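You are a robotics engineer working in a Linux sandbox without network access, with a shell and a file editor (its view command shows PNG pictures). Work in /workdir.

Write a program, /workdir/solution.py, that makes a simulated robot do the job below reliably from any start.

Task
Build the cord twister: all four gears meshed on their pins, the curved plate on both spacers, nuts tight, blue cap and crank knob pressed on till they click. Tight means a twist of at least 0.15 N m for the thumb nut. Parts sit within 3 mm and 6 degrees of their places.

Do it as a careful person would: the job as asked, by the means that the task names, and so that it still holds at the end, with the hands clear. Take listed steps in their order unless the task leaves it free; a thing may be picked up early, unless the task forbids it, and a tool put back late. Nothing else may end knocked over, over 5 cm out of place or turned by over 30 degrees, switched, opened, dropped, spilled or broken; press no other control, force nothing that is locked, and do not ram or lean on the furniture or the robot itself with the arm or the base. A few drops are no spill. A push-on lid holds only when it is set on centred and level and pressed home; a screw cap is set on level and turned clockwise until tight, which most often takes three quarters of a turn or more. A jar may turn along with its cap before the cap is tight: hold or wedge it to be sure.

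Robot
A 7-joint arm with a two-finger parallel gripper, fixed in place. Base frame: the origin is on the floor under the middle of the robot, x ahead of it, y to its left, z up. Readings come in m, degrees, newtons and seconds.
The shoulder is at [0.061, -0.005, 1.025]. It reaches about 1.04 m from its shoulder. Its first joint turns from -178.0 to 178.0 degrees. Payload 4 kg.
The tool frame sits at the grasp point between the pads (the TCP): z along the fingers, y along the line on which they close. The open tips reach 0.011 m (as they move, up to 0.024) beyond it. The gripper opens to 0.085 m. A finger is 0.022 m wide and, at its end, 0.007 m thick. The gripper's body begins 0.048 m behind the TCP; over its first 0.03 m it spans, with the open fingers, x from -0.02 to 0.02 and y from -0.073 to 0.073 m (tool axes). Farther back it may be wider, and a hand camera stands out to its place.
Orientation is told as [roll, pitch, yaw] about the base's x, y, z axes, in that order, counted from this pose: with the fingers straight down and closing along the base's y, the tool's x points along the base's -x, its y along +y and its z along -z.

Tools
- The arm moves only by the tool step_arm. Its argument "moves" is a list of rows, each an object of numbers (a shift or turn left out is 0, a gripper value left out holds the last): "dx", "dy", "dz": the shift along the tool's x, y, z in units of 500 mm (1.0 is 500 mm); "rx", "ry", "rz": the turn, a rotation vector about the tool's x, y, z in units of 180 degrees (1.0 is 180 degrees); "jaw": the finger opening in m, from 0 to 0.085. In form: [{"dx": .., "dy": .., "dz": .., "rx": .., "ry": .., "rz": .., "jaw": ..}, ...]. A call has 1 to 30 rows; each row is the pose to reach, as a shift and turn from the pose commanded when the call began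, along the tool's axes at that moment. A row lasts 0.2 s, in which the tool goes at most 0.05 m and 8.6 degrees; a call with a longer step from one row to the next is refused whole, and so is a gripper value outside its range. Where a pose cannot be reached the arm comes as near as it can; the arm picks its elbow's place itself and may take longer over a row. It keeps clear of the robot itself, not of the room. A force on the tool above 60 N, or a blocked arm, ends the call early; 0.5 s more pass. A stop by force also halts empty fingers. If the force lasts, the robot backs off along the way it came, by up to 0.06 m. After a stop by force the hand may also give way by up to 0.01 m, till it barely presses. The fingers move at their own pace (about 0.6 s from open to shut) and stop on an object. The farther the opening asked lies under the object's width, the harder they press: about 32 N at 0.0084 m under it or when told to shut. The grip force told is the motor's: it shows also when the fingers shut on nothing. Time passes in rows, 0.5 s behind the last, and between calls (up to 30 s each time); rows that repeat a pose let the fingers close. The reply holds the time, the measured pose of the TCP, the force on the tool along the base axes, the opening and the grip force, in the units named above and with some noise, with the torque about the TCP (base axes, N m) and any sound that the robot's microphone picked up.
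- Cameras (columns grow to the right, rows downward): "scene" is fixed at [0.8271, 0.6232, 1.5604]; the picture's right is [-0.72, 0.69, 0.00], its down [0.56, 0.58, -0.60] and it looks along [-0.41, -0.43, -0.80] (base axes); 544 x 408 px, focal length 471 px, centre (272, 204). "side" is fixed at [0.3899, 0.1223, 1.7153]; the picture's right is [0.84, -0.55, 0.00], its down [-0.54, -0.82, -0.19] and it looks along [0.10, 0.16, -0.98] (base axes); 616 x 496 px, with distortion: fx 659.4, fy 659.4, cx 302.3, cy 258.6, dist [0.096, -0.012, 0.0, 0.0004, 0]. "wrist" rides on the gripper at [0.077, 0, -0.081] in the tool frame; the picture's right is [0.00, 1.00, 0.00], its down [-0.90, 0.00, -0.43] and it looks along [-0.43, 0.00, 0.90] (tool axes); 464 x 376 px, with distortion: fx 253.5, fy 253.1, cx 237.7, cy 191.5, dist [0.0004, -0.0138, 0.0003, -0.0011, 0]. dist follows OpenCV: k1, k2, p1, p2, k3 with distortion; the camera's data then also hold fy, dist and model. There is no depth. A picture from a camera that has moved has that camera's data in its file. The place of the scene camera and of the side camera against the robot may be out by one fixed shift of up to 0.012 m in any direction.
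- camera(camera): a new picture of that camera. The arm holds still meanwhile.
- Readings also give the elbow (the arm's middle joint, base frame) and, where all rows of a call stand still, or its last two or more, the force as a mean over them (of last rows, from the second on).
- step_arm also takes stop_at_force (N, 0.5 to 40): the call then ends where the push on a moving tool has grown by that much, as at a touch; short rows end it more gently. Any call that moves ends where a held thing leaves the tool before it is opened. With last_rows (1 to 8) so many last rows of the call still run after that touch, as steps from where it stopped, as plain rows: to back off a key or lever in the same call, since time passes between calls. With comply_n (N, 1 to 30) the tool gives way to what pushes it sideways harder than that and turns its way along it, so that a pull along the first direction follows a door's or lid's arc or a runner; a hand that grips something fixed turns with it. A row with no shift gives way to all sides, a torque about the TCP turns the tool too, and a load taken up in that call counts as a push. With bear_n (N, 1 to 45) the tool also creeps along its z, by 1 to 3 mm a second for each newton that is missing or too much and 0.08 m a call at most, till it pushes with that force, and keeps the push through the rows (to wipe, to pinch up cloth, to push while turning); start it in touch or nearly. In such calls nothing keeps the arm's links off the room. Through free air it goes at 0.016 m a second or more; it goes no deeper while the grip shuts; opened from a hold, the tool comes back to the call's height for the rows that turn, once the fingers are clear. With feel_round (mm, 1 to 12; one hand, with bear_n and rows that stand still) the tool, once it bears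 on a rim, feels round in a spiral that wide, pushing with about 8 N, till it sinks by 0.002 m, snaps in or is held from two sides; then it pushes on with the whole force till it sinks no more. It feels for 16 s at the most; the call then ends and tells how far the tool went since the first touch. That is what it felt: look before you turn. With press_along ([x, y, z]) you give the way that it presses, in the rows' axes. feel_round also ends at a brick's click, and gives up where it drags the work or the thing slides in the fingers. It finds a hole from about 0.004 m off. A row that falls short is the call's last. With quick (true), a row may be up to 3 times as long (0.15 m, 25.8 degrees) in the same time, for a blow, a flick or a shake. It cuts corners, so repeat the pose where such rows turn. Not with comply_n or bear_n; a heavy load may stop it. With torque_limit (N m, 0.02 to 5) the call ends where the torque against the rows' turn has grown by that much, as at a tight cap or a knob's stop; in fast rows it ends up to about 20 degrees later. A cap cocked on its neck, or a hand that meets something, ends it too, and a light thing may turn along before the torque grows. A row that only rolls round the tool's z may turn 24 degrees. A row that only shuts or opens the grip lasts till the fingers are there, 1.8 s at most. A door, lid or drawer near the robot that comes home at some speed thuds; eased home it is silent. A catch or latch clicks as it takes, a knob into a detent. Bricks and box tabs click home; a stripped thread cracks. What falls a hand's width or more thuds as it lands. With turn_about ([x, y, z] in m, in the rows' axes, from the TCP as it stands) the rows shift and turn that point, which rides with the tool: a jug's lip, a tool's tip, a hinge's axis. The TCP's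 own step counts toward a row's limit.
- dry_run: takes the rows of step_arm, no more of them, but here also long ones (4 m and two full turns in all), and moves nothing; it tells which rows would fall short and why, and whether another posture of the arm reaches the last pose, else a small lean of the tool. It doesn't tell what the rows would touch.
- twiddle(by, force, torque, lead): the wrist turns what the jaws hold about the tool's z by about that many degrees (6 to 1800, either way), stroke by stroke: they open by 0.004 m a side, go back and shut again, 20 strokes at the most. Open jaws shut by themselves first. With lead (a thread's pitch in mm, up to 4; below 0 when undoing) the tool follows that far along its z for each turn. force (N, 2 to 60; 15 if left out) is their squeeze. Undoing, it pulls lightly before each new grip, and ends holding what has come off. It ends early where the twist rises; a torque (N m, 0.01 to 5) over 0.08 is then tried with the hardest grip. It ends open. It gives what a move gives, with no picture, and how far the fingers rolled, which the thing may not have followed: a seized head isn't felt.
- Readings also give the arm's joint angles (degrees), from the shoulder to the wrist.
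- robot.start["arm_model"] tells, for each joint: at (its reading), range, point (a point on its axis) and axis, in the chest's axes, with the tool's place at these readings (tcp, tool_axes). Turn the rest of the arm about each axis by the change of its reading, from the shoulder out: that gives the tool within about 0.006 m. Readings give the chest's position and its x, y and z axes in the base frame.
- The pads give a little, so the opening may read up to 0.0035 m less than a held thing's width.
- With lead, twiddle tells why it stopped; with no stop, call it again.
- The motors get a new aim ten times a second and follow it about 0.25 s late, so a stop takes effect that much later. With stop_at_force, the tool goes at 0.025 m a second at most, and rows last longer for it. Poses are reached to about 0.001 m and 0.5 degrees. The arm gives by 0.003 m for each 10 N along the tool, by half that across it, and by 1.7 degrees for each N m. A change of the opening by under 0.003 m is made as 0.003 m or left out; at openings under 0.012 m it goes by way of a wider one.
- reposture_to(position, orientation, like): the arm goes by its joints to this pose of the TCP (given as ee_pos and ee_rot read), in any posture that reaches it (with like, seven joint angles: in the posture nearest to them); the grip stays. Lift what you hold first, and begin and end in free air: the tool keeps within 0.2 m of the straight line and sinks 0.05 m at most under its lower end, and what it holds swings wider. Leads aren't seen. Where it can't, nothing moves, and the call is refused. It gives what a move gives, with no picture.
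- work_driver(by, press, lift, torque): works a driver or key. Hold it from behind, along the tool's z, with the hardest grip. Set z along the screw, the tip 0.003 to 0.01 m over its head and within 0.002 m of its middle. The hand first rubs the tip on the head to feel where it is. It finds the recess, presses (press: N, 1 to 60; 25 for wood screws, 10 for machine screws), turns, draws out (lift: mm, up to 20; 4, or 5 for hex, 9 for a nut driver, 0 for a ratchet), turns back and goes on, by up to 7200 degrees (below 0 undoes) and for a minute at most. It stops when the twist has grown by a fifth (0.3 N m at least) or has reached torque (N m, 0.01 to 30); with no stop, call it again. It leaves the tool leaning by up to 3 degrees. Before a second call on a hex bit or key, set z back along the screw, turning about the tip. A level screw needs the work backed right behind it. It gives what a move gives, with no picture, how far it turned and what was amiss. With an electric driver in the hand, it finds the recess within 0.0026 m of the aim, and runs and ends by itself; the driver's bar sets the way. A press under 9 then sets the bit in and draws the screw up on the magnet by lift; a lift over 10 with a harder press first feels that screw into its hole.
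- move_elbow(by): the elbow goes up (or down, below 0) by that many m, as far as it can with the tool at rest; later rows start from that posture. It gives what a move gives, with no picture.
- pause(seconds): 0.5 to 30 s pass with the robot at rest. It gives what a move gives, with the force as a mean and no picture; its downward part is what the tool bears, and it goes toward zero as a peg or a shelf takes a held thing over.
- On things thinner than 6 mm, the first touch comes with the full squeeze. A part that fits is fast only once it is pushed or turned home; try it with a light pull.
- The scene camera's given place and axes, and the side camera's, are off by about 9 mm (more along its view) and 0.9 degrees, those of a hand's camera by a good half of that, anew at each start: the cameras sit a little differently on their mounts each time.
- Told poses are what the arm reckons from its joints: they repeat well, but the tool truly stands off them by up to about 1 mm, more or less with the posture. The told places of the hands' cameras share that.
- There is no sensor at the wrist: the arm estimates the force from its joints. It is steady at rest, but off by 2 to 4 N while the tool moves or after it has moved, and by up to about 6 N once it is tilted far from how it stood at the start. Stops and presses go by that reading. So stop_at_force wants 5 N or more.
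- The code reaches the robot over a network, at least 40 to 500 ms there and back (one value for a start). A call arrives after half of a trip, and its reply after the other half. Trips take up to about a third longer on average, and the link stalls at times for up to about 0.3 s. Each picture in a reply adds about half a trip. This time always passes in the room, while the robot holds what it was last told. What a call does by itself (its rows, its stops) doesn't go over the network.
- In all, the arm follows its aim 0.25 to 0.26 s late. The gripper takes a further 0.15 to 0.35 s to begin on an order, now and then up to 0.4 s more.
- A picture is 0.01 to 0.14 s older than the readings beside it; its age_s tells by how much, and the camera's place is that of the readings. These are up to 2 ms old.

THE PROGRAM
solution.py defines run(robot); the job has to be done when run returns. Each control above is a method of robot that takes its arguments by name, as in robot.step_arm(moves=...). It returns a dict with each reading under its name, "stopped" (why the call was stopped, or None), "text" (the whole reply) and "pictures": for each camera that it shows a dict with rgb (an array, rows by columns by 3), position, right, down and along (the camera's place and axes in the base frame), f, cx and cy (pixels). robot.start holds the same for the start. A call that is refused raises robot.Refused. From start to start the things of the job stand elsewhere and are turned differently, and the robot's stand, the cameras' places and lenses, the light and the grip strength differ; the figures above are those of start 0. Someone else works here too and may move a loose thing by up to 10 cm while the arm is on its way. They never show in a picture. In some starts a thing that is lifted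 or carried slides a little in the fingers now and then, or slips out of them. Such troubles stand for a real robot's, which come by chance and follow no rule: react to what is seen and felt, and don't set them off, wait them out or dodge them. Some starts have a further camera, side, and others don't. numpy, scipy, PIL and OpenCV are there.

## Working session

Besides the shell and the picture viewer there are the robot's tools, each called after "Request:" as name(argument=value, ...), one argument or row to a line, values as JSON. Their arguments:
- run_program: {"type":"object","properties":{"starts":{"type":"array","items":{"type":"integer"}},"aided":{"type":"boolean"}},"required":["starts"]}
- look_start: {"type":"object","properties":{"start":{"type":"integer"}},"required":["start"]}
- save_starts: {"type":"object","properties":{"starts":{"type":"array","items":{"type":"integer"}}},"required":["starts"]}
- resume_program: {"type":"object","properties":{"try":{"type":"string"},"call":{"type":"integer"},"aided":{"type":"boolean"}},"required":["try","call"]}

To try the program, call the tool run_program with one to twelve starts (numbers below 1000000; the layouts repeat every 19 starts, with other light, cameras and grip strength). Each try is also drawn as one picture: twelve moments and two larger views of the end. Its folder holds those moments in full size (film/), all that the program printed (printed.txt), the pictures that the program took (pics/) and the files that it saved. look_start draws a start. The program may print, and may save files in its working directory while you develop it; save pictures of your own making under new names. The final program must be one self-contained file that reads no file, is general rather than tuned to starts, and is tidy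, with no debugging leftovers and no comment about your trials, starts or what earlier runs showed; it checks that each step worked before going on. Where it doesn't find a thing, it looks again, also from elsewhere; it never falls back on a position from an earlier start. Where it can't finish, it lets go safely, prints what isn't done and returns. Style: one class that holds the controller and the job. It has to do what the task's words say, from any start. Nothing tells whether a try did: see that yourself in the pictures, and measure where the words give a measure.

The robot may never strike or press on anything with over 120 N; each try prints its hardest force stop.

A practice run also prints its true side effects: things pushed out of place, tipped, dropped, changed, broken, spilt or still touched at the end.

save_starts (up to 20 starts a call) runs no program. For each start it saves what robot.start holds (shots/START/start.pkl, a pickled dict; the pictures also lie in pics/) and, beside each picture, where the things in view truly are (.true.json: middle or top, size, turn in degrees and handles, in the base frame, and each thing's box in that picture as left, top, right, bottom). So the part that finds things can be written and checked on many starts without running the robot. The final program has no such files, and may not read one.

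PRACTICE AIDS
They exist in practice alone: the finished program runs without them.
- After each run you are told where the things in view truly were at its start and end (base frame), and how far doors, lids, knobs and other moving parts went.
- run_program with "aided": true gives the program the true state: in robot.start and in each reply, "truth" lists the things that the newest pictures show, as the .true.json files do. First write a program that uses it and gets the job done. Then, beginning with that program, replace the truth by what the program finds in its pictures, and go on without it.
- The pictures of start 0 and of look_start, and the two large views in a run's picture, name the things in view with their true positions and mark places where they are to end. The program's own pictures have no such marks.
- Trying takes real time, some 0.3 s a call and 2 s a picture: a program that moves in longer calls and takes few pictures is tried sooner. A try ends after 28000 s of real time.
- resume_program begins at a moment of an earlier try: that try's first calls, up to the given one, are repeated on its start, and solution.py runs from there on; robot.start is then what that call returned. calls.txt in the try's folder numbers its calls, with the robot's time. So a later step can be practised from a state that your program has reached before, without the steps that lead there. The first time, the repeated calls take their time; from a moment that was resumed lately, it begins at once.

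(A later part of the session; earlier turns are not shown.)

```bash
cd /workdir; cat dev/m2.py; cat dev/m3.py; cat dev/u13.py
```

```text
import os,time,pickle
class X:
    def __init__(s,robot):
        s.robot=robot; s.mount=MOUNT; s.offsets=[]; s.shoulder=np.array([.06,0,1.025]); s.read(robot.start); s.log=[]; s.t0=time.time(); s.fitted=[]
    def read(s,o):
        s.reply=o; s.tcp=frame(o['ee_pos'],Rotation.from_euler('xyz',o['ee_rot'],degrees=True).as_matrix()@TOOL_DOWN); s.opening=o['grip_width']; return o
    def say(s,tag,*a):
        o=s.reply
        print(tag,*a,'| t%.0f r%.0f'%(o['t'],time.time()-s.t0),'z%.1f'%(o['ee_pos'][2]*1000-781),'F',o['force'],'T',o['ft_torque'][2],'w%.1f'%(o['grip_width']*1000),o['gripper_force'],'|',' / '.join(l[:90] for l in o['text'].split('\n') if l.split(':')[0] not in ('t','ee_pos','ee_rot','force','ft_torque','grip_width','gripper_force','joint angles','elbow','chest position','chest axes','mean force') and not l.startswith('joints allow')))
    def follow(s,poses,jaw=None,**kw):
        while poses:
            now,poses=poses[:20],poses[20:]
            rows=[row(inverse(s.tcp)@p) for p in now]
            if jaw is not None: rows[0]['jaw']=jaw
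            o=s.read(s.robot.step_arm(moves=rows,**kw))
            if o['stopped']: s.say('STOP'); break
    def go(s,*goals,stride=.045,hold=0,**kw):
        P=[s.tcp]
        for g in goals: P+=route(P[-1],g,s.shoulder,stride)
        s.follow(P[1:]+[P[-1]]*hold,**kw)
    def by(s,*d,**kw): s.follow([shifted(s.tcp,np.array(k)*MM) for k in d],**kw)
    def jaw(s,w): s.follow([s.tcp],jaw=w)
    def place(s,v):
        v.hand=shifted(v.told@inverse(MOUNT),-np.median(s.offsets,0)); v.pose=v.hand@s.mount
        v.cover=np.where(finger_mask(v,s.mount,v.opening,2),0,9).astype(np.float32); v.white=np.float32([170,170,172]); return v
    def look(s,tag=''):
        o=s.robot.camera(camera='wrist'); pic=o['pictures']['wrist']; v=make_view(pic); v.opening=s.opening; s.truth=o.get('truth')
        s.offsets.append((v.told@inverse(MOUNT))[:3,3]-s.tcp[:3,3]); s.place(v)
        s.log.append(dict(tag=tag,pic=pic,tcp=s.tcp,w=s.opening,truth=s.truth,mount=s.mount,hand=v.hand,base=getattr(s,'base',None),q=s.reply['joint angles'])); return v
    def tr(s,n): return [(np.round((apply(inverse(s.base),t['centre']))*1000).tolist(),t.get('yaw'),t.get('tilt')) for t in s.truth if n in t['name'] and np.linalg.norm(np.array(t['centre'])-s.base[:3,3])<.1]
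    def calibrate(s,b):
        B0=frame([*b['centre'][:2],.781],turn([0,0,b['yaw']])); az=heading(B0[:3,3]-s.shoulder); s.easy=az+180; V=[]
        for dy,lean,h in((-70,10,.10),(0,0,.17),(70,10,.10)):
            R=tool_axes(az+180+dy,lean); P=frame(B0[:3,3]+[0,0,h]-R[:,0]*[1,1,0]*.02,R)
            if not V: s.read(s.robot.reposture_to(position=P[:3,3].tolist(),orientation=Rotation.from_matrix(R@TOOL_DOWN).as_euler('xyz',degrees=True).tolist(),like=[az,45,0,70,0,65,dy]))
            else: s.go(P)
            V.append(s.look('cal'))
        for v in V: s.place(v)
        lay=lambda S:lambda x:[(v,S,inverse(v.hand@nudged(MOUNT,x[:6]))@nudged(B0,x[6:])) for v in V]
        sg=[5,5,5,.7,.7,.7,3,3,.5,.1,.1,2]
        x,sh=fit_edges(lay(BASE_SLAB),np.zeros(12),sg,reaches=(16,14,12,10,8,6,5,4,3,2))
        x,sh=fit_edges(lay(BASE_SOLIDS),x,sg,reaches=(3,2,2,1.5,1.5),prior=np.zeros(12))
        s.mount=nudged(MOUNT,x[:6]); s.base=nudged(B0,x[6:]); s.say('cal',x,sh)
    def refit(s,v,held=None):
        parts=[Record(kind=k,pose=s.base@p) for k,p in s.fitted]+([held] if held else [])
        c=covered(v,parts); ents=[(c,BASE_SOLIDS,np.eye(4))]+[(covered(v,[q for q in parts if q is not parts[i]]),k.rough,p) for i,(k,p) in enumerate(s.fitted)]
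        x,sh=fit_edges(lambda x:[(w,S,inverse(v.pose)@nudged(s.base,x)@p) for w,S,p in ents],np.zeros(6),[1.5,1.5,.3,.1,.1,1],reaches=(5,3.5,2.5,2,1.5,1.5))
        s.base=nudged(s.base,x); return x,sh
    def over(s,P,jaw=None,H=.89):
        up=lambda Q:frame([*Q[:2,3],max(H,Q[2,3])],Q[:3,:3])
        s.go(up(s.tcp),up(P),P,jaw=jaw,hold=1)
    def pick(s,K,pose,G,extra=.012):
        s.K=K; s.over(shifted(pose@G,.06*UP),K.width+extra); v=s.look('pre')
        p2,sc=refine_pose([v],K,pose,sigma=(2,2,.3,1,1,5) if tilt_of(pose)<5 else (.3,2,2,3,1,.1),solids=K.rough); d=(p2[:3,3]-pose[:3,3])*1000
        pose=p2 if K in (PLATE,KNOB,RED_GEAR) else frame(p2[:3,3],pose[:3,:3]); s.go(shifted(pose@G,.008*UP),stride=.03); s.go(pose@G,hold=1); s.jaw(0.)
        s.hold=inverse(s.tcp)@pose; s.say('grip '+K.name,'%.2f'%sc,d,(s.hold@G)[:3,3]*1000); s.by((0,0,15))
    def put(s,seat,top,push=0):
        K=s.K; T=lambda h:shifted(s.base@seat,h*MM*UP)@inverse(s.hold); top-=seat[2,3]/MM
        s.over(T(top+8)); v=s.look('hover')
        p,sc=refine_pose([v],K,v.hand@s.hold,sigma=(.5,.5,.4,1.5,1.5,2),solids=K.rough); h=inverse(v.hand)@p; dh=(h[:3,3]-s.hold[:3,3])*1000; dr=turn_vector(h@inverse(s.hold))
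        s.hold=h; x,sh=s.refit(v,Record(kind=K,pose=p)); s.say('hover','held %.2f'%sc,dh,dr,'base',x,sh)
        err=lambda:apply(inverse(s.base@seat),(s.tcp@s.hold)[:3,3])*1000
        s.go(T(top+2),hold=1); s.say(' +2',err()); s.go(T(top-2.5),hold=1); s.say(' -2.5',err(),top-2.5); s.look('in'); print('   truth',s.tr(K.name[-5:]))
        s.T,s.err=T,err
    def sink(s,h,step=.004):
        for k in range(3):
            z=s.err()[2]; s.go(s.T(h),stride=step,hold=1,stop_at_force=6); s.say(' sink',h,s.err())
            if s.err()[2]<h+1.5: return
            a=np.arange(1,17); z=s.tcp[2,3]
            s.by(*[(min(1.2,.12*i)*np.cos(i*.9),min(1.2,.12*i)*np.sin(i*.9),-2) for i in a],(0,0,-2)); s.say(' wiggle',s.err())
    def leave(s,seat):
        s.jaw(s.opening+.008); s.say('open'); s.by((0,0,15),(0,0,45)); s.look('after'); print('   truth',s.tr(s.K.name[-5:])); s.fitted.append((s.K,seat))
def G_(psi,tipz,w,lean=0,at=(0,0),depth=None):
    R=tool_axes(psi,lean)
    if depth is None: return frame([*at,tipz*MM+tip_reach(w)],R)
    return frame(np.array([*at,tipz*MM])-R[:,2]*(tip_reach(w)-depth*MM),R)
def run(robot):
    np.set_printoptions(precision=1,suppress=True,linewidth=200)
    n=int(os.getcwd().split('start')[-1])//19; a=X(robot)
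    T=[{'name':'base','centre':[0.529,0.31,0.788],'yaw':-45}]; a.calibrate(T[0])
    seat=lambda xy,z,yaw=0: frame([xy[0]*MM,xy[1]*MM,z*MM],turn([0,0,yaw])); by=-45; e=a.easy
    try:
      if n==0:
        R=tool_axes(e); P=frame(apply(a.base,[.06,-.045,0])+UP*.0241,R); a.over(shifted(P,.006*UP),0.); a.go(shifted(P,.002*UP),hold=1); a.say('start'); c=(a.tcp[2,3]-P[2,3])*1000
        for d in (-1,-1,-1,-1,-1,-2,-3,0,3,2,2,2,2):
            c+=d; a.by((0,0,d),(0,0,d),(0,0,d)); a.say('press cmd %.1f'%c,'at %.1f'%((a.tcp[2,3]-P[2,3])*1000),a.reply['text'].split('mean force')[1][:24])
        a.by((0,0,10)); p0=a.tcp[:3,3].copy(); c=np.zeros(3)
        for d in [(.5,0,0)]*3+[(-.5,0,0)]*3+[(0,.5,0)]*3+[(0,-.5,0)]*3+[(0,0,-3),(0,0,3)]:
            c+=d; a.by(d,d); print('free',c,(a.tcp[:3,3]-p0)*1000)
        c=np.zeros(3); a.go(shifted(P,.002*UP)); a.by((0,0,-7),(0,0,-7),stop_at_force=20); a.say('saf'); a.by((0,0,0),(0,0,0)); a.say('still'); a.jaw(.02); a.say('jaw')
        a.by((0,0,40),(0,0,80),(0,0,120)); P=frame(a.tcp[:3,3],R)
        for goal in (shifted(P,[0,.1,0]),shifted(P,[.3,.3,-.1]),frame(P[:3,3],tool_axes(e+180,70))):
            t=time.time(); o=robot.dry_run(moves=[row(inverse(a.tcp)@shifted(P,.01*UP)),row(inverse(a.tcp)@goal)]); print('dry',round(time.time()-t,2),{k:v for k,v in o.items() if k not in('pictures',)})
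        for dy,lean in((0,60),(0,90),(60,90),(90,60),(90,-30),(-90,60),(-135,45),(0,-30),(0,0)):
            g=frame(P[:3,3],tool_axes(e+dy,lean)); a.go(g); a.say('lean',dy,lean,a.reply['joint angles'],(a.tcp[:3,3]-g[:3,3])*1000,turn_vector(inverse(g)@a.tcp))
        a.robot.camera(camera='scene')
      if n==1:
        red=seat(AXLE,.4,-90); a.pick(RED_GEAR,frame([.446,.433,.759],turn([0,0,135])),G_(e-45-135,12,.022)); a.put(red,37); a.sink(0,.008); a.leave(red)
        cs=seat(AXLE,29,e-by); a.pick(CAP,frame([.288,.492,.75],turn([0,0,e])),G_(0,1.5,.019)); a.put(cs,37)
        for h in (4,3,2,1,0,-1,-2,-3):
            a.by((0,0,-1.5),(0,0,-1.5)); a.say(' cap',a.err())
            if 'click' in a.reply['text']: break
        a.leave(cs); a.jaw(0.); P=frame(apply(a.base,[0,-.012,.044+.0241]),a.tcp[:3,:3]); a.go(shifted(P,.007*UP)); a.go(shifted(P,-.015*UP),stride=.002,stop_at_force=30); a.say('cap top press',(a.tcp[2,3]-P[2,3])*1000); a.by((0,0,30)); a.jaw(.04)
        c=np.array([.342,.366,.767]); a.over(frame(c+[0,0,.09],tool_axes(e))); V=[a.look('knob')]; a.by((-25,-20,0),(-50,-40,0)); V.append(a.look('knob'))
        kp,sc=best_pose(V,KNOB,c,(.014,.014,.003),(90,)); ax=heading(kp[:3,2]); print('knob',sc,kp[:3,3],ax,tilt_of(kp),e)
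        kp=frame(kp[:3,3],turn([0,0,ax])@turn([0,90,0])); lean=45
        y=ax; 
        W=frame(apply(kp,[0,0,.046]),tool_axes(y,lean)); W=shifted(W,-W[:3,2]*(.024-.005)+W[:3,0]*.006); G=inverse(kp)@W; print(G)
        a.pick(KNOB,kp,G,.02); a.by((0,0,40),(0,0,80))
        hole=apply(red,CRANK_HOLE*MM)/MM; best=min(range(0,360,10),key=lambda q:abs(attitude(a.base@seat(hole,1.4,q)@G,a.shoulder)[2]-e-10))
        ks=seat(hole,1.4,best); print(attitude(a.base@ks@G,a.shoulder)); a.put(ks,10.4)
        for h in range(12):
            a.by((0,0,-1.5),(0,0,-1.5)); a.say(' knob',a.err())
            if 'click' in a.reply['text'] or a.reply['force'][2]>18: break
        a.leave(ks); P=frame(apply(a.base,[hole[0]*MM,hole[1]*MM,.0616+.0241]),tool_axes(e)); a.over(shifted(P,.012*UP),0.,H=.92); a.go(shifted(P,-.015*UP),stride=.002,stop_at_force=30); a.say('knob top press',(a.tcp[2,3]-P[2,3])*1000); a.by((0,0,30)); a.jaw(.06); a.look('end'); print(a.tr('knob'),a.tr('cap'),a.tr('red'))
      if n>=2:
        for c,i in (([.564,.095,.75],0),([.57,.192,.759],1)):
            ss=seat(STUDS[i],0,e-by); a.pick(SPACER,frame(c,turn([0,0,225])),G_(0,3,.017)); a.put(ss,30); a.sink(0); a.leave(ss)
        P=turn([0,0,-135]); org=np.array([.687,.186,.767])-P@[0,(67.9-17.1)/2000,0]; ps=seat(AXLE,14)
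        a.pick(PLATE,frame(org,P),G_(-90+90,-1,.030,at=(0,.0528))); a.put(ps,30); a.sink(0); a.leave(ps)
        ns=seat(STUDS[0],20,e-by); a.pick(NUT,frame([.598,.062,.75],turn([0,0,225])),G_(0,4,.026),.008); a.put(ns,30)
        for h in range(4):
            a.by((0,0,-1.2),(0,0,-1.2)); a.say(' nut',a.err())
            if a.reply['force'][2]>6: break
        a.jaw(.036); a.look('nut free'); print(a.tr('nut'))
        C=lambda yaw,z:frame(apply(a.base,[*(STUDS[0]*MM),0])+UP*(z*MM+tip_reach(.026)),tool_axes(e+yaw))
        if n==2:
            a.go(C(0,27.5),hold=1)
            for k in range(4):
                a.read(robot.twiddle(by=1800,force=15,torque=.25,lead=1.0)); a.say('twiddle'); v=a.look('tw'); print(a.tr('nut'),a.tr('base'),a.refit(v)[0])
                if a.reply['stopped'] or 'strokes: 6' not in a.reply['text']: break
        else:
            a.go(C(0,26.5),hold=1); a.jaw(.030); R=a.tcp[:3,:3]
            for dy in (2.0,2.5,3.0):
                loop=[(9,0),(9,dy),(0,dy),(-9,dy),(-9,0),(-9,-dy),(0,-dy),(9,-dy),(9,0),(0,0)]
                a.by(*[R@[-x,y,0] for x,y in loop]); a.say('roll',dy); v=a.look('roll'); print(a.tr('nut'),a.tr('base'),a.refit(v)[0])
            a.jaw(.036); z=27.5
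            for k in range(9):
                for q in (.5,1):
                    y0=attitude(a.tcp,a.shoulder)[2]-e; ys=np.linspace(y0,y0+(150-y0)*q,9)[1:]; a.follow([C(y,z) for y in ys]+[C(ys[-1],z)],quick=True)
                a.say(' back',a.reply['joint angles'],(a.tcp[:3,3]-C(150,z)[:3,3])*1000); a.jaw(0.)
                for half in (0,1):
                    rows=[dict(rz=18.5*i/180) for i in range(1,9)]
                    a.read(robot.step_arm(moves=rows,torque_limit=.2)); a.say(' turn',(a.tcp[:3,3]-C(150,z)[:3,3])*1000)
                    if a.reply['stopped']: break
                if a.reply['stopped']: break
                a.jaw(.036); z-=.8; v=a.look('stroke'); print(a.tr('nut'),a.tr('base'))
            v=a.look('tight'); print(a.tr('nut'),a.tr('base'),a.refit(v)[0])
            for k in range(2):
                a.read(robot.step_arm(moves=[dict(rz=2*i/180) for i in range(1,11)],torque_limit=.15,bear_n=10)); a.say(' bear'); v=a.look('tight'); print(a.tr('nut'),a.tr('base'),a.refit(v)[0])
        a.jaw(.04); a.by((0,0,40))
    finally:
        pickle.dump(a.log,open('log.pkl','wb'))
exec(open('/workdir/dev/m2.py').read().split('def G_')[0])
def run(robot):
    np.set_printoptions(precision=1,suppress=True,linewidth=200)
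    a=X(robot); S=a.shoulder
    def go(P,**kw):
        while True:
            R=route(a.tcp,P,S); a.follow(R[:20],**kw)
            if len(R)<=20 or a.reply['stopped']: break
        if 'out of reach' in a.reply['text']: a.say('SHORT')
    try:
        board,sc=max((spot_board(make_view(p),S) for p in robot.start['pictures'].values()),key=lambda f:f[1])
        u=heading(board[:3,0]); easy=heading(board[:3,3]-S)+180; side=1 if abs(wrap(u-easy))<=90 else -1; yaw=u if side>0 else u+180
        P=viewpoint(apply(board,[-.035,0,0]),.34,yaw,12,S)
        a.read(robot.reposture_to(position=P[:3,3].tolist(),orientation=Rotation.from_matrix(P[:3,:3]@TOOL_DOWN).as_euler('xyz',degrees=True).tolist(),like=postures(P[None],S)[1][0].tolist()))
        V=[a.look('high')]; go(shifted(P,board[:3,0]*.07)); V.append(a.look('high'))
        pts=stereo_points(*V,board[2,3]-.08,board[2,3]+.13); board[2,3]=table_level(pts); a.say('level %.4f'%board[2,3],a.reply['joint angles'],postures(a.tcp[None],S)[1]); a.log[-1]['board']=board
        for x in np.linspace(.36,-.36,13):
            go(viewpoint(apply(board,[x,.04,0]),.28,yaw,12,S)); a.look('survey')
        c=board[:3,3]+.031*UP; d=wrap(yaw-easy)
        for dy,lean in((d,-12),(0,0),(-d,25),(-d,-12)):
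            go(viewpoint(c-direction(easy+dy)*.0+direction(easy+dy)*(.03 if lean<=0 else 0),.19,easy+dy,lean,S)); a.look('cal')
        a.say('end',a.reply['joint angles'])
        a.log.append(dict(tag='truth',truth=robot.start.get('truth')))
    finally:
        pickle.dump(a.log,open('log.pkl','wb'))
exec(open('/workdir/dev/lib.py').read())
def truthparts(n,d):
    P=[Record(kind=kind_of(r[0]),pose=r[6]) for r in pickle.load(open(f'dev/det_{n}.pkl','rb')) if np.linalg.norm(r[3])<15]
    return P
def desc(m,part):
    if m is None: return 'NONE'
    a,b=part.pose@m.grasp,m.target@m.grasp; f=lambda P:'%d/%d'%(lean_of(P)*np.sign(P[2,0]+1e-9),wrap(attitude(P,SH)[2]-heading(P[:3,3]-SH)-180))
    return '%.1f %s>%s g%d%s'%(m.cost,f(a),f(b),m.gap*1000,' END' if m.width>.05 else '')
if __name__=='__main__':
  ims=[]
  for n in map(int,sys.argv[1:]):
    d=mapped(n); loose=truthparts(n,d); ground=ground_of(d.table,d.board,d.base); pins=Record(kind=PINS,pose=d.base); t0=time.time()
    clutter=clutter_of(d.H,relief_of(d.table,loose+[pins],ground)); fitted=[]; s='%d:'%n; phase=-90
    ims.append(cv2.applyColorMap(np.clip(clutter/.11*255,0,255).astype(np.uint8),cv2.COLORMAP_TURBO)[::-1,:,::-1][:260])
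    for K in KINDS:
        for slot in range(K.count):
            part=[p for p in loose if p.kind is K][0]; loose=[p for p in loose if p is not part]
            relief=np.maximum(clutter,relief_of(d.table,loose+fitted+[pins],ground)); room=make_room(d.table,relief,SH)
            spots=free_spots(d.table,d.board,relief,K.top/2 if K is KNOB else K.radius); line=''
            t=tilt_of(part.pose); r=np.linalg.norm(part.pose[:2,3]-SH[:2])
            for k in range(4):
                m=plan_move(part,d.base@seat_of(K,slot,phase),room,spots,True)
                line+=' | '+(desc(m,Record(pose=m.start))+('' if m.seated else ' t%d'%tilt_of(m.target)) if m else 'NONE')
                if m is None or m.seated: break
                part=Record(kind=K,pose=m.target)
            if m is None or k or m.cost>3: s+='\n   %s t%d r%.2f: %s'%(K.name[-6:],t,r,line)
            if K is RED_GEAR: phase=heading((inverse(d.base)@m.target)[:3,0])
            fitted.append(Record(kind=K,pose=d.base@seat_of(K,slot,phase)))
    print(s,'(%.0fs)'%(time.time()-t0))
  sheet(ims,'v/a%s.png'%sys.argv[1],3,1.25)
```

View /workdir/start0/pics/000_scene.png

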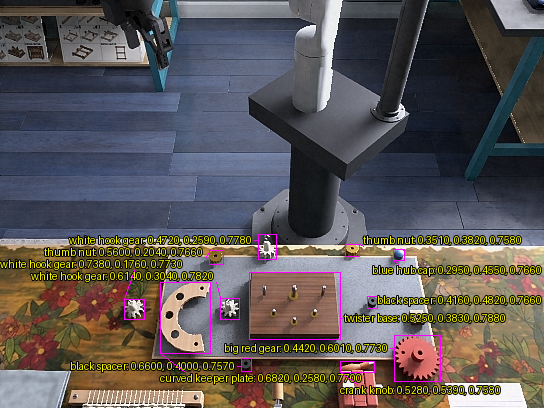

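```bash
cd /workdir; for f in u3 u6 u7 u9 u10; do echo "#### $f"; cat dev/$f.py; done; cat dev/sheet.py; cat tr.py; python3 tr.py 8
```

```text
#### u3
exec(open('/workdir/dev/lib.py').read())
for n in map(int,sys.argv[1:]):
    V,T,B=survey(n); t=time.time()
    S=[v for v in V if v.tag=='survey']
    H,c=median_map([stereo_map(a,b,B) for a,b in zip(S[3:10],S[4:10])]); t1=time.time()
    base,sc=find_base(H,B); t2=time.time()
    W=[v for v in V if v.tag!='cal' and in_sight(v,project(v,apply(base,np.c_[box_outline(*BASE_SIZE),[0]*4]))).all()]
    m,b,s=calibrate(W,[v for v in V if v.tag=='cal'],base)
    tb=[x for x in T if x['name']=='twister base'][0]
    dm=inverse(MOUNT)@m
    print(n,len(W),'%.2f %.2f'%(sc,s),'err',(b[:3,3]-[*tb['centre'][:2],.7812])*1000,'%.1f'%wrap(heading(b[:3,0])-tb['yaw']),'tilt %.2f'%tilt_of(b),'mount',dm[:3,3]*1000,turn_vector(dm),'%.1f %.1f %.1f'%(t1-t,t2-t1,time.time()-t2))
    np.savez(f'dev/cal_{n}.npz',mount=m,base=b)
#### u6
exec(open('/workdir/dev/lib.py').read())
ims=[]
for n in map(int,sys.argv[1:]):
    c=np.load(f'dev/cal_{n}.npz'); V,T,B=survey(n,c['mount']); B=B.copy(); B[2,3]=c['base'][2,3]-BOARD_HEIGHT-BASE_HEIGHT
    S=[v for v in V if v.tag=='survey']
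    H,cnt=median_map([stereo_map(a,b,B) for a,b in zip(S,S[1:])])
    board=find_board(S,H,B); tb=[x for x in T if 'felt' in x['name']]
    pl=[t for t in T if 'plate' in t['name']][0]
    print(n,apply(inverse(board),pl['centre'])*1000,apply(inverse(board),c['base'][:3,3])*1000,heading(board[:3,0]),[(x['centre'],x['yaw'],x['size']) for x in tb],board[:3,3]*1000)
    np.savez(f'dev/map_{n}.npz',H=H,cnt=cnt,table=B,board=board)
    if n in(0,6):
        for v in (S[3],S[9]): ims.append(overlay(v,[(BOARD_SLAB,inverse(v.pose)@board)],sc=2.4))
if ims: sheet(ims,'v/a.png',4,1.)
#### u7
exec(open('/workdir/dev/lib.py').read())
ims=[]
for n in map(int,sys.argv[1:]):
    d=mapped(n); W=apply(d.table,MAP_GRID); on=within(d.board,BOARD_SIZE,W); ground=on*BOARD_HEIGHT
    z=np.clip(np.nan_to_num(d.H)-MM,ground+7*MM,ground+25*MM)
    C,cn=median_map(colours_at(d.S,W+z[...,None]*UP))
    felt=within(d.board,BOARD_SIZE,W,-.01)&(np.abs(d.H-BOARD_HEIGHT)<3*MM); white=np.median(C[felt],0); print(n,white)
    np.savez(f'dev/col_{n}.npz',C=C,white=white,ground=ground)
    im=np.nan_to_num(C).clip(0,255).astype(np.uint8)
    raised=1/(1+np.exp(-(np.nan_to_num(d.H)-ground-4.5*MM)/(1.5*MM)))
    ims.append((im*(.3+.7*raised[...,None])).astype(np.uint8)[::-1][20:250])
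sheet(ims[:12],'v/a.png',3,1.3)
#### u9
exec(open('/workdir/dev/lib.py').read())
for n in map(int,sys.argv[1:]):
    d=mapped(n); c=np.load(f'dev/col_{n}.npz'); tint=np.nan_to_num(tints(c['C'],c['white']),nan=9); t0=time.time()
    for v in d.V: v.white=c['white']
    ground=np.float32(c['ground']); ground[within(d.base,BASE_SIZE,apply(d.table,MAP_GRID))]=BOARD_HEIGHT+BASE_HEIGHT
    rise=np.nan_to_num(d.H)-ground; rise[within(d.base,BASE_SIZE,apply(d.table,MAP_GRID),2*MM)]=0
    res=[]; outside=(np.abs(apply(inverse(d.board)@d.table,MAP_GRID)[...,:2])-BOARD_SIZE/2).max(-1); doubt=np.clip((outside-.09)*8,0,.4)
    for K in KINDS:
        T=[t for t in d.T if kind_of(t['name']) is K]
        for sc,p,R in likely_spots(K,likeness(c['C'],c['white'],K),rise,doubt,K.count+2):
            w=apply(d.table,p+.01*UP); W=best_views(d.S,w)
            if len(W)<2 or sc<.15: continue
            part=identify(W,K,p,d.table[:3,:3]@R,d.table,ground,(11 if K in(HOOK_GEAR,KNOB) else 7)*MM)
            ctr=apply(part.pose,[0,.0254,.003] if K is PLATE else [0,0,K.top/2]); t=min(T,key=lambda t:np.linalg.norm(ctr-t['centre']))
            res.append((K.name,sc,part.score,(ctr-t['centre'])*1000,tilt_of(part.pose),t['tilt'],part.pose,wrap(heading(part.pose[:3,0])-t['yaw'])))
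    pickle.dump(res,open(f'dev/det_{n}.pkl','wb')); print(n,'%.0fs'%(time.time()-t0),end=' ')
#### u10
exec(open('/workdir/dev/lib.py').read())
for K in KINDS:
    s=K.name+': '
    for n in range(19):
        s+='|%d'%n
        for nm,sc,ps,e,ti,tt,P,dy in pickle.load(open(f'dev/det_{n}.pkl','rb')):
            if nm!=K.name: continue
            e=np.linalg.norm(e); s+=' %02d/%02d'%(sc*100,ps*100)
            if e>20: s+='x'
            else:
                if e>2.5: s+='e%d'%e
                if K is SPACER: tt=min(tt,180-tt); ti=min(ti,180-ti)
                if abs(ti-tt)>5: s+='t%d:%d'%(ti,tt)
                if K in(RED_GEAR,PLATE) and abs(dy)>2: s+='y%d'%dy
    print(s)
import sys,pickle,cv2,numpy as np
def sheet(ims,out,cols=3,sc=1.0,labels=None):
    r=[]
    for i,im in enumerate(ims):
        im=cv2.resize(im,None,fx=sc,fy=sc,interpolation=cv2.INTER_CUBIC).copy()
        if labels: cv2.putText(im,str(labels[i]),(4,16),0,0.5,(255,255,0),1)
        r.append(im)
    h=max(i.shape[0] for i in r); w=max(i.shape[1] for i in r)
    r=[np.pad(i,((0,h-i.shape[0]),(0,w-i.shape[1]),(0,0))) for i in r]
    while len(r)%cols: r.append(r[0]*0)
    cv2.imwrite(out,np.vstack([np.hstack(r[i:i+cols]) for i in range(0,len(r),cols)])[...,::-1])
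if __name__=='__main__':
    L=pickle.load(open(sys.argv[1]+'/log.pkl','rb'))
    a,b=int(sys.argv[2]),int(sys.argv[3]); cols=int(sys.argv[4]); sc=float(sys.argv[5])
    sheet([l['pic']['rgb'] for l in L[a:b]],'v/s.png',cols,sc,[f"{a+i} {l['tag']}" for i,l in enumerate(L[a:b])])
import json,glob,pickle,sys
for s in map(int,sys.argv[1:]):
    d=pickle.load(open(f'shots/{s}/start.pkl','rb'))
    print('==',s,d['ee_pos'],list(d['pictures']))
    seen={}
    for c in ['scene','side','wrist']:
        try: t=json.load(open(f'shots/{s}/pics/000_{c}.true.json'))
        except: continue
        for th in t['things']:
            seen.setdefault((th['name'],tuple(th.get('centre',[]))),[th,[]])[1].append(c[:2])
    for (n,c),(th,cs) in sorted(seen.items()):
        print(' ',n[:11],*c,'y',th.get('yaw'),'t',th.get('tilt'), {k:v for k,v in th.items() if k not in('name','centre','size','yaw','tilt','foot_top_z','box')} or '', th.get('size') if 'yaw' not in th or 'felt' in n else '')
== 8 [0.2054, 0.3787, 1.0507] ['scene', 'wrist', 'side']
  big red gea 0.247 0.607 0.764 y 92.0 t 0  
  black space 0.389 0.395 0.766 y 159.0 t 0  
  black space 0.601 0.466 0.757 y 20.0 t 0  
  blue hub ca 0.443 0.331 0.766 y -59.0 t 0  
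  crank knob 0.458 0.607 0.758 y 61.0 t 90  
  curved keep 0.647 0.293 0.77 y -135.0 t 0  
  grey felt b 0.484 0.414 0.76 y -45.0 t 0  [0.5, 0.21, 0.02]
  thumb nut 0.334 0.419 0.766 y 18.0 t 0  
  thumb nut 0.611 0.175 0.761 y -94.0 t 44  
  twister bas 0.489 0.419 0.788 y -45.0 t 0  
  white hook  0.368 0.505 0.782 y 149.0 t 0  
  white hook  0.547 0.236 0.782 y 35.0 t 0  
  white hook  0.763 0.257 0.773 y 61.0 t 0  
```

```bash
cd /workdir; ls runs; ls runs/007_*|head -40; cat runs/006_start12/printed.txt | cut -c1-260 | head -70
```

```text
002_start1
003_start0
004_start0
005_start1
005_start13
005_start15
005_start17
005_start18
005_start5
006_start12
007_start12
007_start31
007_start50
007_start69
008_start114
008_start115
008_start116
008_start118
008_start119
008_start120
008_start122
008_start123
008_start124
008_start127
008_start129
008_start131
009_start117
009_start121
009_start125
009_start126
009_start128
009_start130
009_start132
runs/007_start12:
calls.txt
film
film.png
log.pkl
pics
printed.txt
solution.py

runs/007_start31:
calls.txt
film
film.png
log.pkl
pics
printed.txt
solution.py

runs/007_start50:
calls.txt
film
film.png
log.pkl
pics
printed.txt
solution.py

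runs/007_start69:
calls.txt
film
film.png
log.pkl
pics
printed.txt
solution.py
STOP stopped in row 9: the force on the tool changed by as much as was asked; the commanded pose now lies on the row's line, as far along as the tool got
touch 24.1 t8 z0.8051 F [0.4, -0.1, 1.6] w 0.0 18.4 | stopped in row 9: the force on the tool changed by as much as was asked; the commanded pose now lies on the row's line, as far along as the tool got | joints allow a turn about the tool's z of: [230.0, -210
grip t16 z0.7957 F [0.3, 1.3, 0.6] w 0.0217 23.2 | None | mean force: [0.41, 1.32, 0.6] / joints allow a turn about the tool's z of: [150.0, -270.0]
lift t17 z0.8347 F [1.2, 1.1, -0.4] w 0.0217 22.9 | None | joints allow a turn about the tool's z of: [150.0, -270.0]
hover t24 z0.8570 F [-0.6, 0.5, -0.3] w 0.0217 22.8 | None | joints allow a turn about the tool's z of: [260.0, -170.0]
down left 1.6 t27 z0.8188 F [-1.4, -0.6, 8.9] w 0.0217 22.8 | None | joints allow a turn about the tool's z of: [260.0, -170.0]
[-0.1 -0.1  1.6]
open t29 z0.8188 F [0.4, 0.8, -0.3] w 0.0308 0.0 | None | mean force: [0.39, 0.7, -0.06] / joints allow a turn about the tool's z of: [260.0, -170.0]
grip t37 z0.7946 F [-0.2, -0.1, 1.0] w 0.0131 22.8 | None | mean force: [-0.08, -0.19, 0.79] / joints allow a turn about the tool's z of: [190.0, -180.0]
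lift t39 z0.8329 F [1.0, 0.1, 0.3] w 0.0131 23.0 | None | joints allow a turn about the tool's z of: [190.0, -180.0]
hover t47 z0.8373 F [0.6, 1.0, 0.5] w 0.0131 22.9 | None | joints allow a turn about the tool's z of: [270.0, -150.0]
down left 0.2 t49 z0.8172 F [-0.1, -0.2, 8.1] w 0.0131 22.7 | None | joints allow a turn about the tool's z of: [270.0, -150.0]
[0.1 0.5 0.2]
open t51 z0.8171 F [1.2, 0.6, 0.8] w 0.0228 0.0 | None | mean force: [1.15, 0.59, 0.89] / joints allow a turn about the tool's z of: [270.0, -150.0]
grip t60 z0.7945 F [1.0, 0.9, 0.3] w 0.0131 22.9 | None | mean force: [0.95, 0.85, 0.15] / joints allow a turn about the tool's z of: [230.0, -230.0]
lift t62 z0.8347 F [1.5, 1.0, -0.9] w 0.0131 22.3 | None | joints allow a turn about the tool's z of: [230.0, -230.0]
hover t69 z0.8372 F [1.7, -0.4, -0.8] w 0.0131 23.6 | None | joints allow a turn about the tool's z of: [130.0, -280.0]
down left 0.4 t71 z0.8174 F [0.3, 2.0, 5.4] w 0.0131 22.3 | None | joints allow a turn about the tool's z of: [130.0, -280.0]
[-0.1  0.5  0.4]
open t73 z0.8173 F [0.7, 0.5, -1.0] w 0.0224 0.1 | None | mean force: [0.96, 0.73, -0.68] / joints allow a turn about the tool's z of: [130.0, -280.0]
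grip t83 z0.7862 F [0.8, 1.7, 0.6] w 0.0137 22.5 | None | mean force: [0.89, 1.78, 0.29] / joints allow a turn about the tool's z of: [230.0, -130.0]
lift t84 z0.8235 F [0.8, 0.9, -0.4] w 0.0137 22.9 | None | joints allow a turn about the tool's z of: [230.0, -130.0]
hover t91 z0.8369 F [0.3, -0.6, 0.9] w 0.0137 22.9 | None | joints allow a turn about the tool's z of: [180.0, -250.0]
down left 0.9 t93 z0.8179 F [-1.2, -0.6, 8.1] w 0.0137 22.5 | None | joints allow a turn about the tool's z of: [180.0, -250.0]
[0.8 0.3 0.9]
open t95 z0.8179 F [0.8, 1.0, -0.2] w 0.0228 0.0 | None | mean force: [0.81, 1.07, -0.06] / joints allow a turn about the tool's z of: [180.0, -250.0]
grip t105 z0.7768 F [1.7, 0.8, -0.9] w 0.0167 22.5 | None | mean force: [1.59, 0.82, -0.95] / joints allow a turn about the tool's z of: [250.0, -200.0]
lift t106 z0.8169 F [0.2, 0.6, 0.1] w 0.0167 23.2 | None | joints allow a turn about the tool's z of: [250.0, -200.0]
hover t114 z0.8419 F [0.9, 0.4, -0.2] w 0.0167 22.8 | None | joints allow a turn about the tool's z of: [140.0, -290.0]
STOP stopped in row 6: the force on the tool changed by as much as was asked; the commanded pose now lies on the row's line, as far along as the tool got
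down left 19.9 t116 z0.8279 F [1.1, 0.5, 0.4] w 0.0167 22.6 | stopped in row 6: the force on the tool changed by as much as was asked; the commanded pose now lies on the row's line, as far along as the tool got | joints allow a turn about the tool's z of: [140
[-0.1  0.3 19.9]
feel left -0.7 t126 z0.8073 F [1.6, 1.0, 0.1] w 0.0167 22.7 | stopped in row 2: it sank and bears again, or is held from two sides; the commanded pose is now the measured one | mean force: [1.5, 0.93, 6.33] / joints allow a turn about the tool's z of: [140.0, 
[-4.3 -3.5 -0.7]
open t128 z0.8072 F [0.6, 0.5, -0.6] w 0.0249 0.0 | None | mean force: [1.0, 0.64, -0.6] / joints allow a turn about the tool's z of: [140.0, -290.0]
grip t137 z0.7873 F [1.2, -0.4, 0.6] w 0.0156 22.7 | None | mean force: [1.14, -0.31, 0.75] / joints allow a turn about the tool's z of: [230.0, -200.0]
lift t138 z0.8257 F [1.0, 2.0, 0.0] w 0.0156 22.5 | None | joints allow a turn about the tool's z of: [230.0, -200.0]
hover t144 z0.8422 F [1.5, 0.8, 0.0] w 0.0156 23.1 | None | joints allow a turn about the tool's z of: [140.0, -300.0]
STOP stopped in row 3: the force on the tool changed by as much as was asked; the commanded pose now lies on the row's line, as far along as the tool got
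down left 31.0 t146 z0.8390 F [1.6, 1.1, 0.3] w 0.0156 23.1 | stopped in row 3: the force on the tool changed by as much as was asked; the commanded pose now lies on the row's line, as far along as the tool got | joints allow a turn about the tool's z of: [140
[-0.5  0.3 31. ]
feel left 20.9 t150 z0.8289 F [0.6, 1.6, 1.2] w 0.0156 23.5 | stopped in row 2: it sank and bears again, or is held from two sides; the commanded pose is now the measured one | mean force: [0.38, 0.87, 6.82] / joints allow a turn about the tool's z of: [140.0,
[-1.1 -1.9 20.9]
open t152 z0.8288 F [0.3, 1.7, 0.2] w 0.0253 0.0 | None | mean force: [0.4, 1.69, 0.46] / joints allow a turn about the tool's z of: [140.0, -300.0]
{'name': 'curved keeper plate', 'centre': [0.687, 0.186, 0.77], 'size': [0.136, 0.086, 0.006], 'yaw': -135.0, 'tilt': 0, 'foot_top_z': [0.767, 0.773]}
grip t163 z0.7893 F [0.2, 0.4, 0.4] w 0.0319 22.7 | None | mean force: [0.37, 0.38, 0.37] / joints allow a turn about the tool's z of: [230.0, -150.0]
lift t164 z0.8274 F [1.0, 0.3, -1.8] w 0.0319 22.6 | None | joints allow a turn about the tool's z of: [230.0, -150.0]
hover t171 z0.8527 F [0.8, -0.5, -0.9] w 0.0319 22.7 | None | joints allow a turn about the tool's z of: [310.0, -100.0]
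STOP stopped in row 7: the force on the tool changed by as much as was asked; the commanded pose now lies on the row's line, as far along as the tool got
down left 16.7 t174 z0.8330 F [1.2, 0.9, 0.3] w 0.0319 23.0 | stopped in row 7: the force on the tool changed by as much as was asked; the commanded pose now lies on the row's line, as far along as the tool got | joints allow a turn about the tool's z of: [310
[ 0.6 -0.5 16.7]
feel left -1.4 t181 z0.8149 F [-0.1, 0.8, 2.5] w 0.0325 22.5 | stopped in row 2: it sank and bears again, or is held from two sides; the commanded pose is now the measured one | mean force: [0.39, 0.68, 6.65] / joints allow a turn about the tool's z of: [310.0
[-2.8 -3.1 -1.4]
open t183 z0.8139 F [-0.1, 0.6, 1.5] w 0.038 0.1 | None | mean force: [-0.03, 0.91, 2.04] / joints allow a turn about the tool's z of: [310.0, -100.0]
grip t192 z0.7828 F [-0.3, 1.2, 7.6] w 0.0268 22.8 | None | mean force: [-0.57, 0.82, 7.0] / joints allow a turn about the tool's z of: [250.0, -190.0]
lift t193 z0.8148 F [0.8, 0.0, 0.9] w 0.0268 22.6 | None | joints allow a turn about the tool's z of: [250.0, -190.0]
hover t198 z0.8452 F [0.8, 0.8, 0.1] w 0.0268 22.9 | None | joints allow a turn about the tool's z of: [220.0, -210.0]
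STOP stopped in row 3: the force on the tool changed by as much as was asked; the commanded pose now lies on the row's line, as far along as the tool got
down left 5.9 t200 z0.8435 F [1.1, 0.2, 0.2] w 0.0253 23.0 | stopped in row 3: the force on the tool changed by as much as was asked; the commanded pose now lies on the row's line, as far along as the tool got | joints allow a turn about the tool's z of: [220.
[0.6 0.2 5.9]
feel left 1.1 t210 z0.8387 F [1.2, 0.1, -0.3] w 0.0249 22.9 | stopped in row 2: it sank and bears again, or is held from two sides; the commanded pose is now the measured one | mean force: [1.12, -0.55, 6.71] / joints allow a turn about the tool's z of: [230.0
[-1.5 -3.9  1.1]
twiddle t273 z0.8385 F [1.1, 0.7, -0.8] w 0.0384 0.1 | None | mean force: [1.17, 0.7, -0.76] / fingers rolled: 930.0 / strokes: 6
open t274 z0.8385 F [1.1, 0.8, -0.7] w 0.0384 0.1 | None | mean force: [1.1, 0.73, -0.73] / joints allow a turn about the tool's z of: [10.0, -360.0]
grip t287 z0.7826 F [-1.3, 2.4, 6.8] w 0.0268 22.5 | None | mean force: [-1.25, 2.02, 6.72] / joints allow a turn about the tool's z of: [240.0, -220.0]
lift t288 z0.8156 F [0.9, 0.9, -0.6] w 0.0268 22.8 | None | joints allow a turn about the tool's z of: [240.0, -220.0]
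hover t293 z0.8450 F [1.1, 0.1, -0.2] w 0.0268 22.3 | None | joints allow a turn about the tool's z of: [210.0, -220.0]
STOP stopped in row 3: the force on the tool changed by as much as was asked; the commanded pose now lies on the row's line, as far along as the tool got
down left 5.2 t295 z0.8428 F [0.9, 0.2, -0.3] w 0.0268 23.1 | stopped in row 3: the force on the tool changed by as much as was asked; the commanded pose now lies on the row's line, as far along as the tool got | joints allow a turn about the tool's z of: [210
[ 0.9 -0.1  5.2]
```

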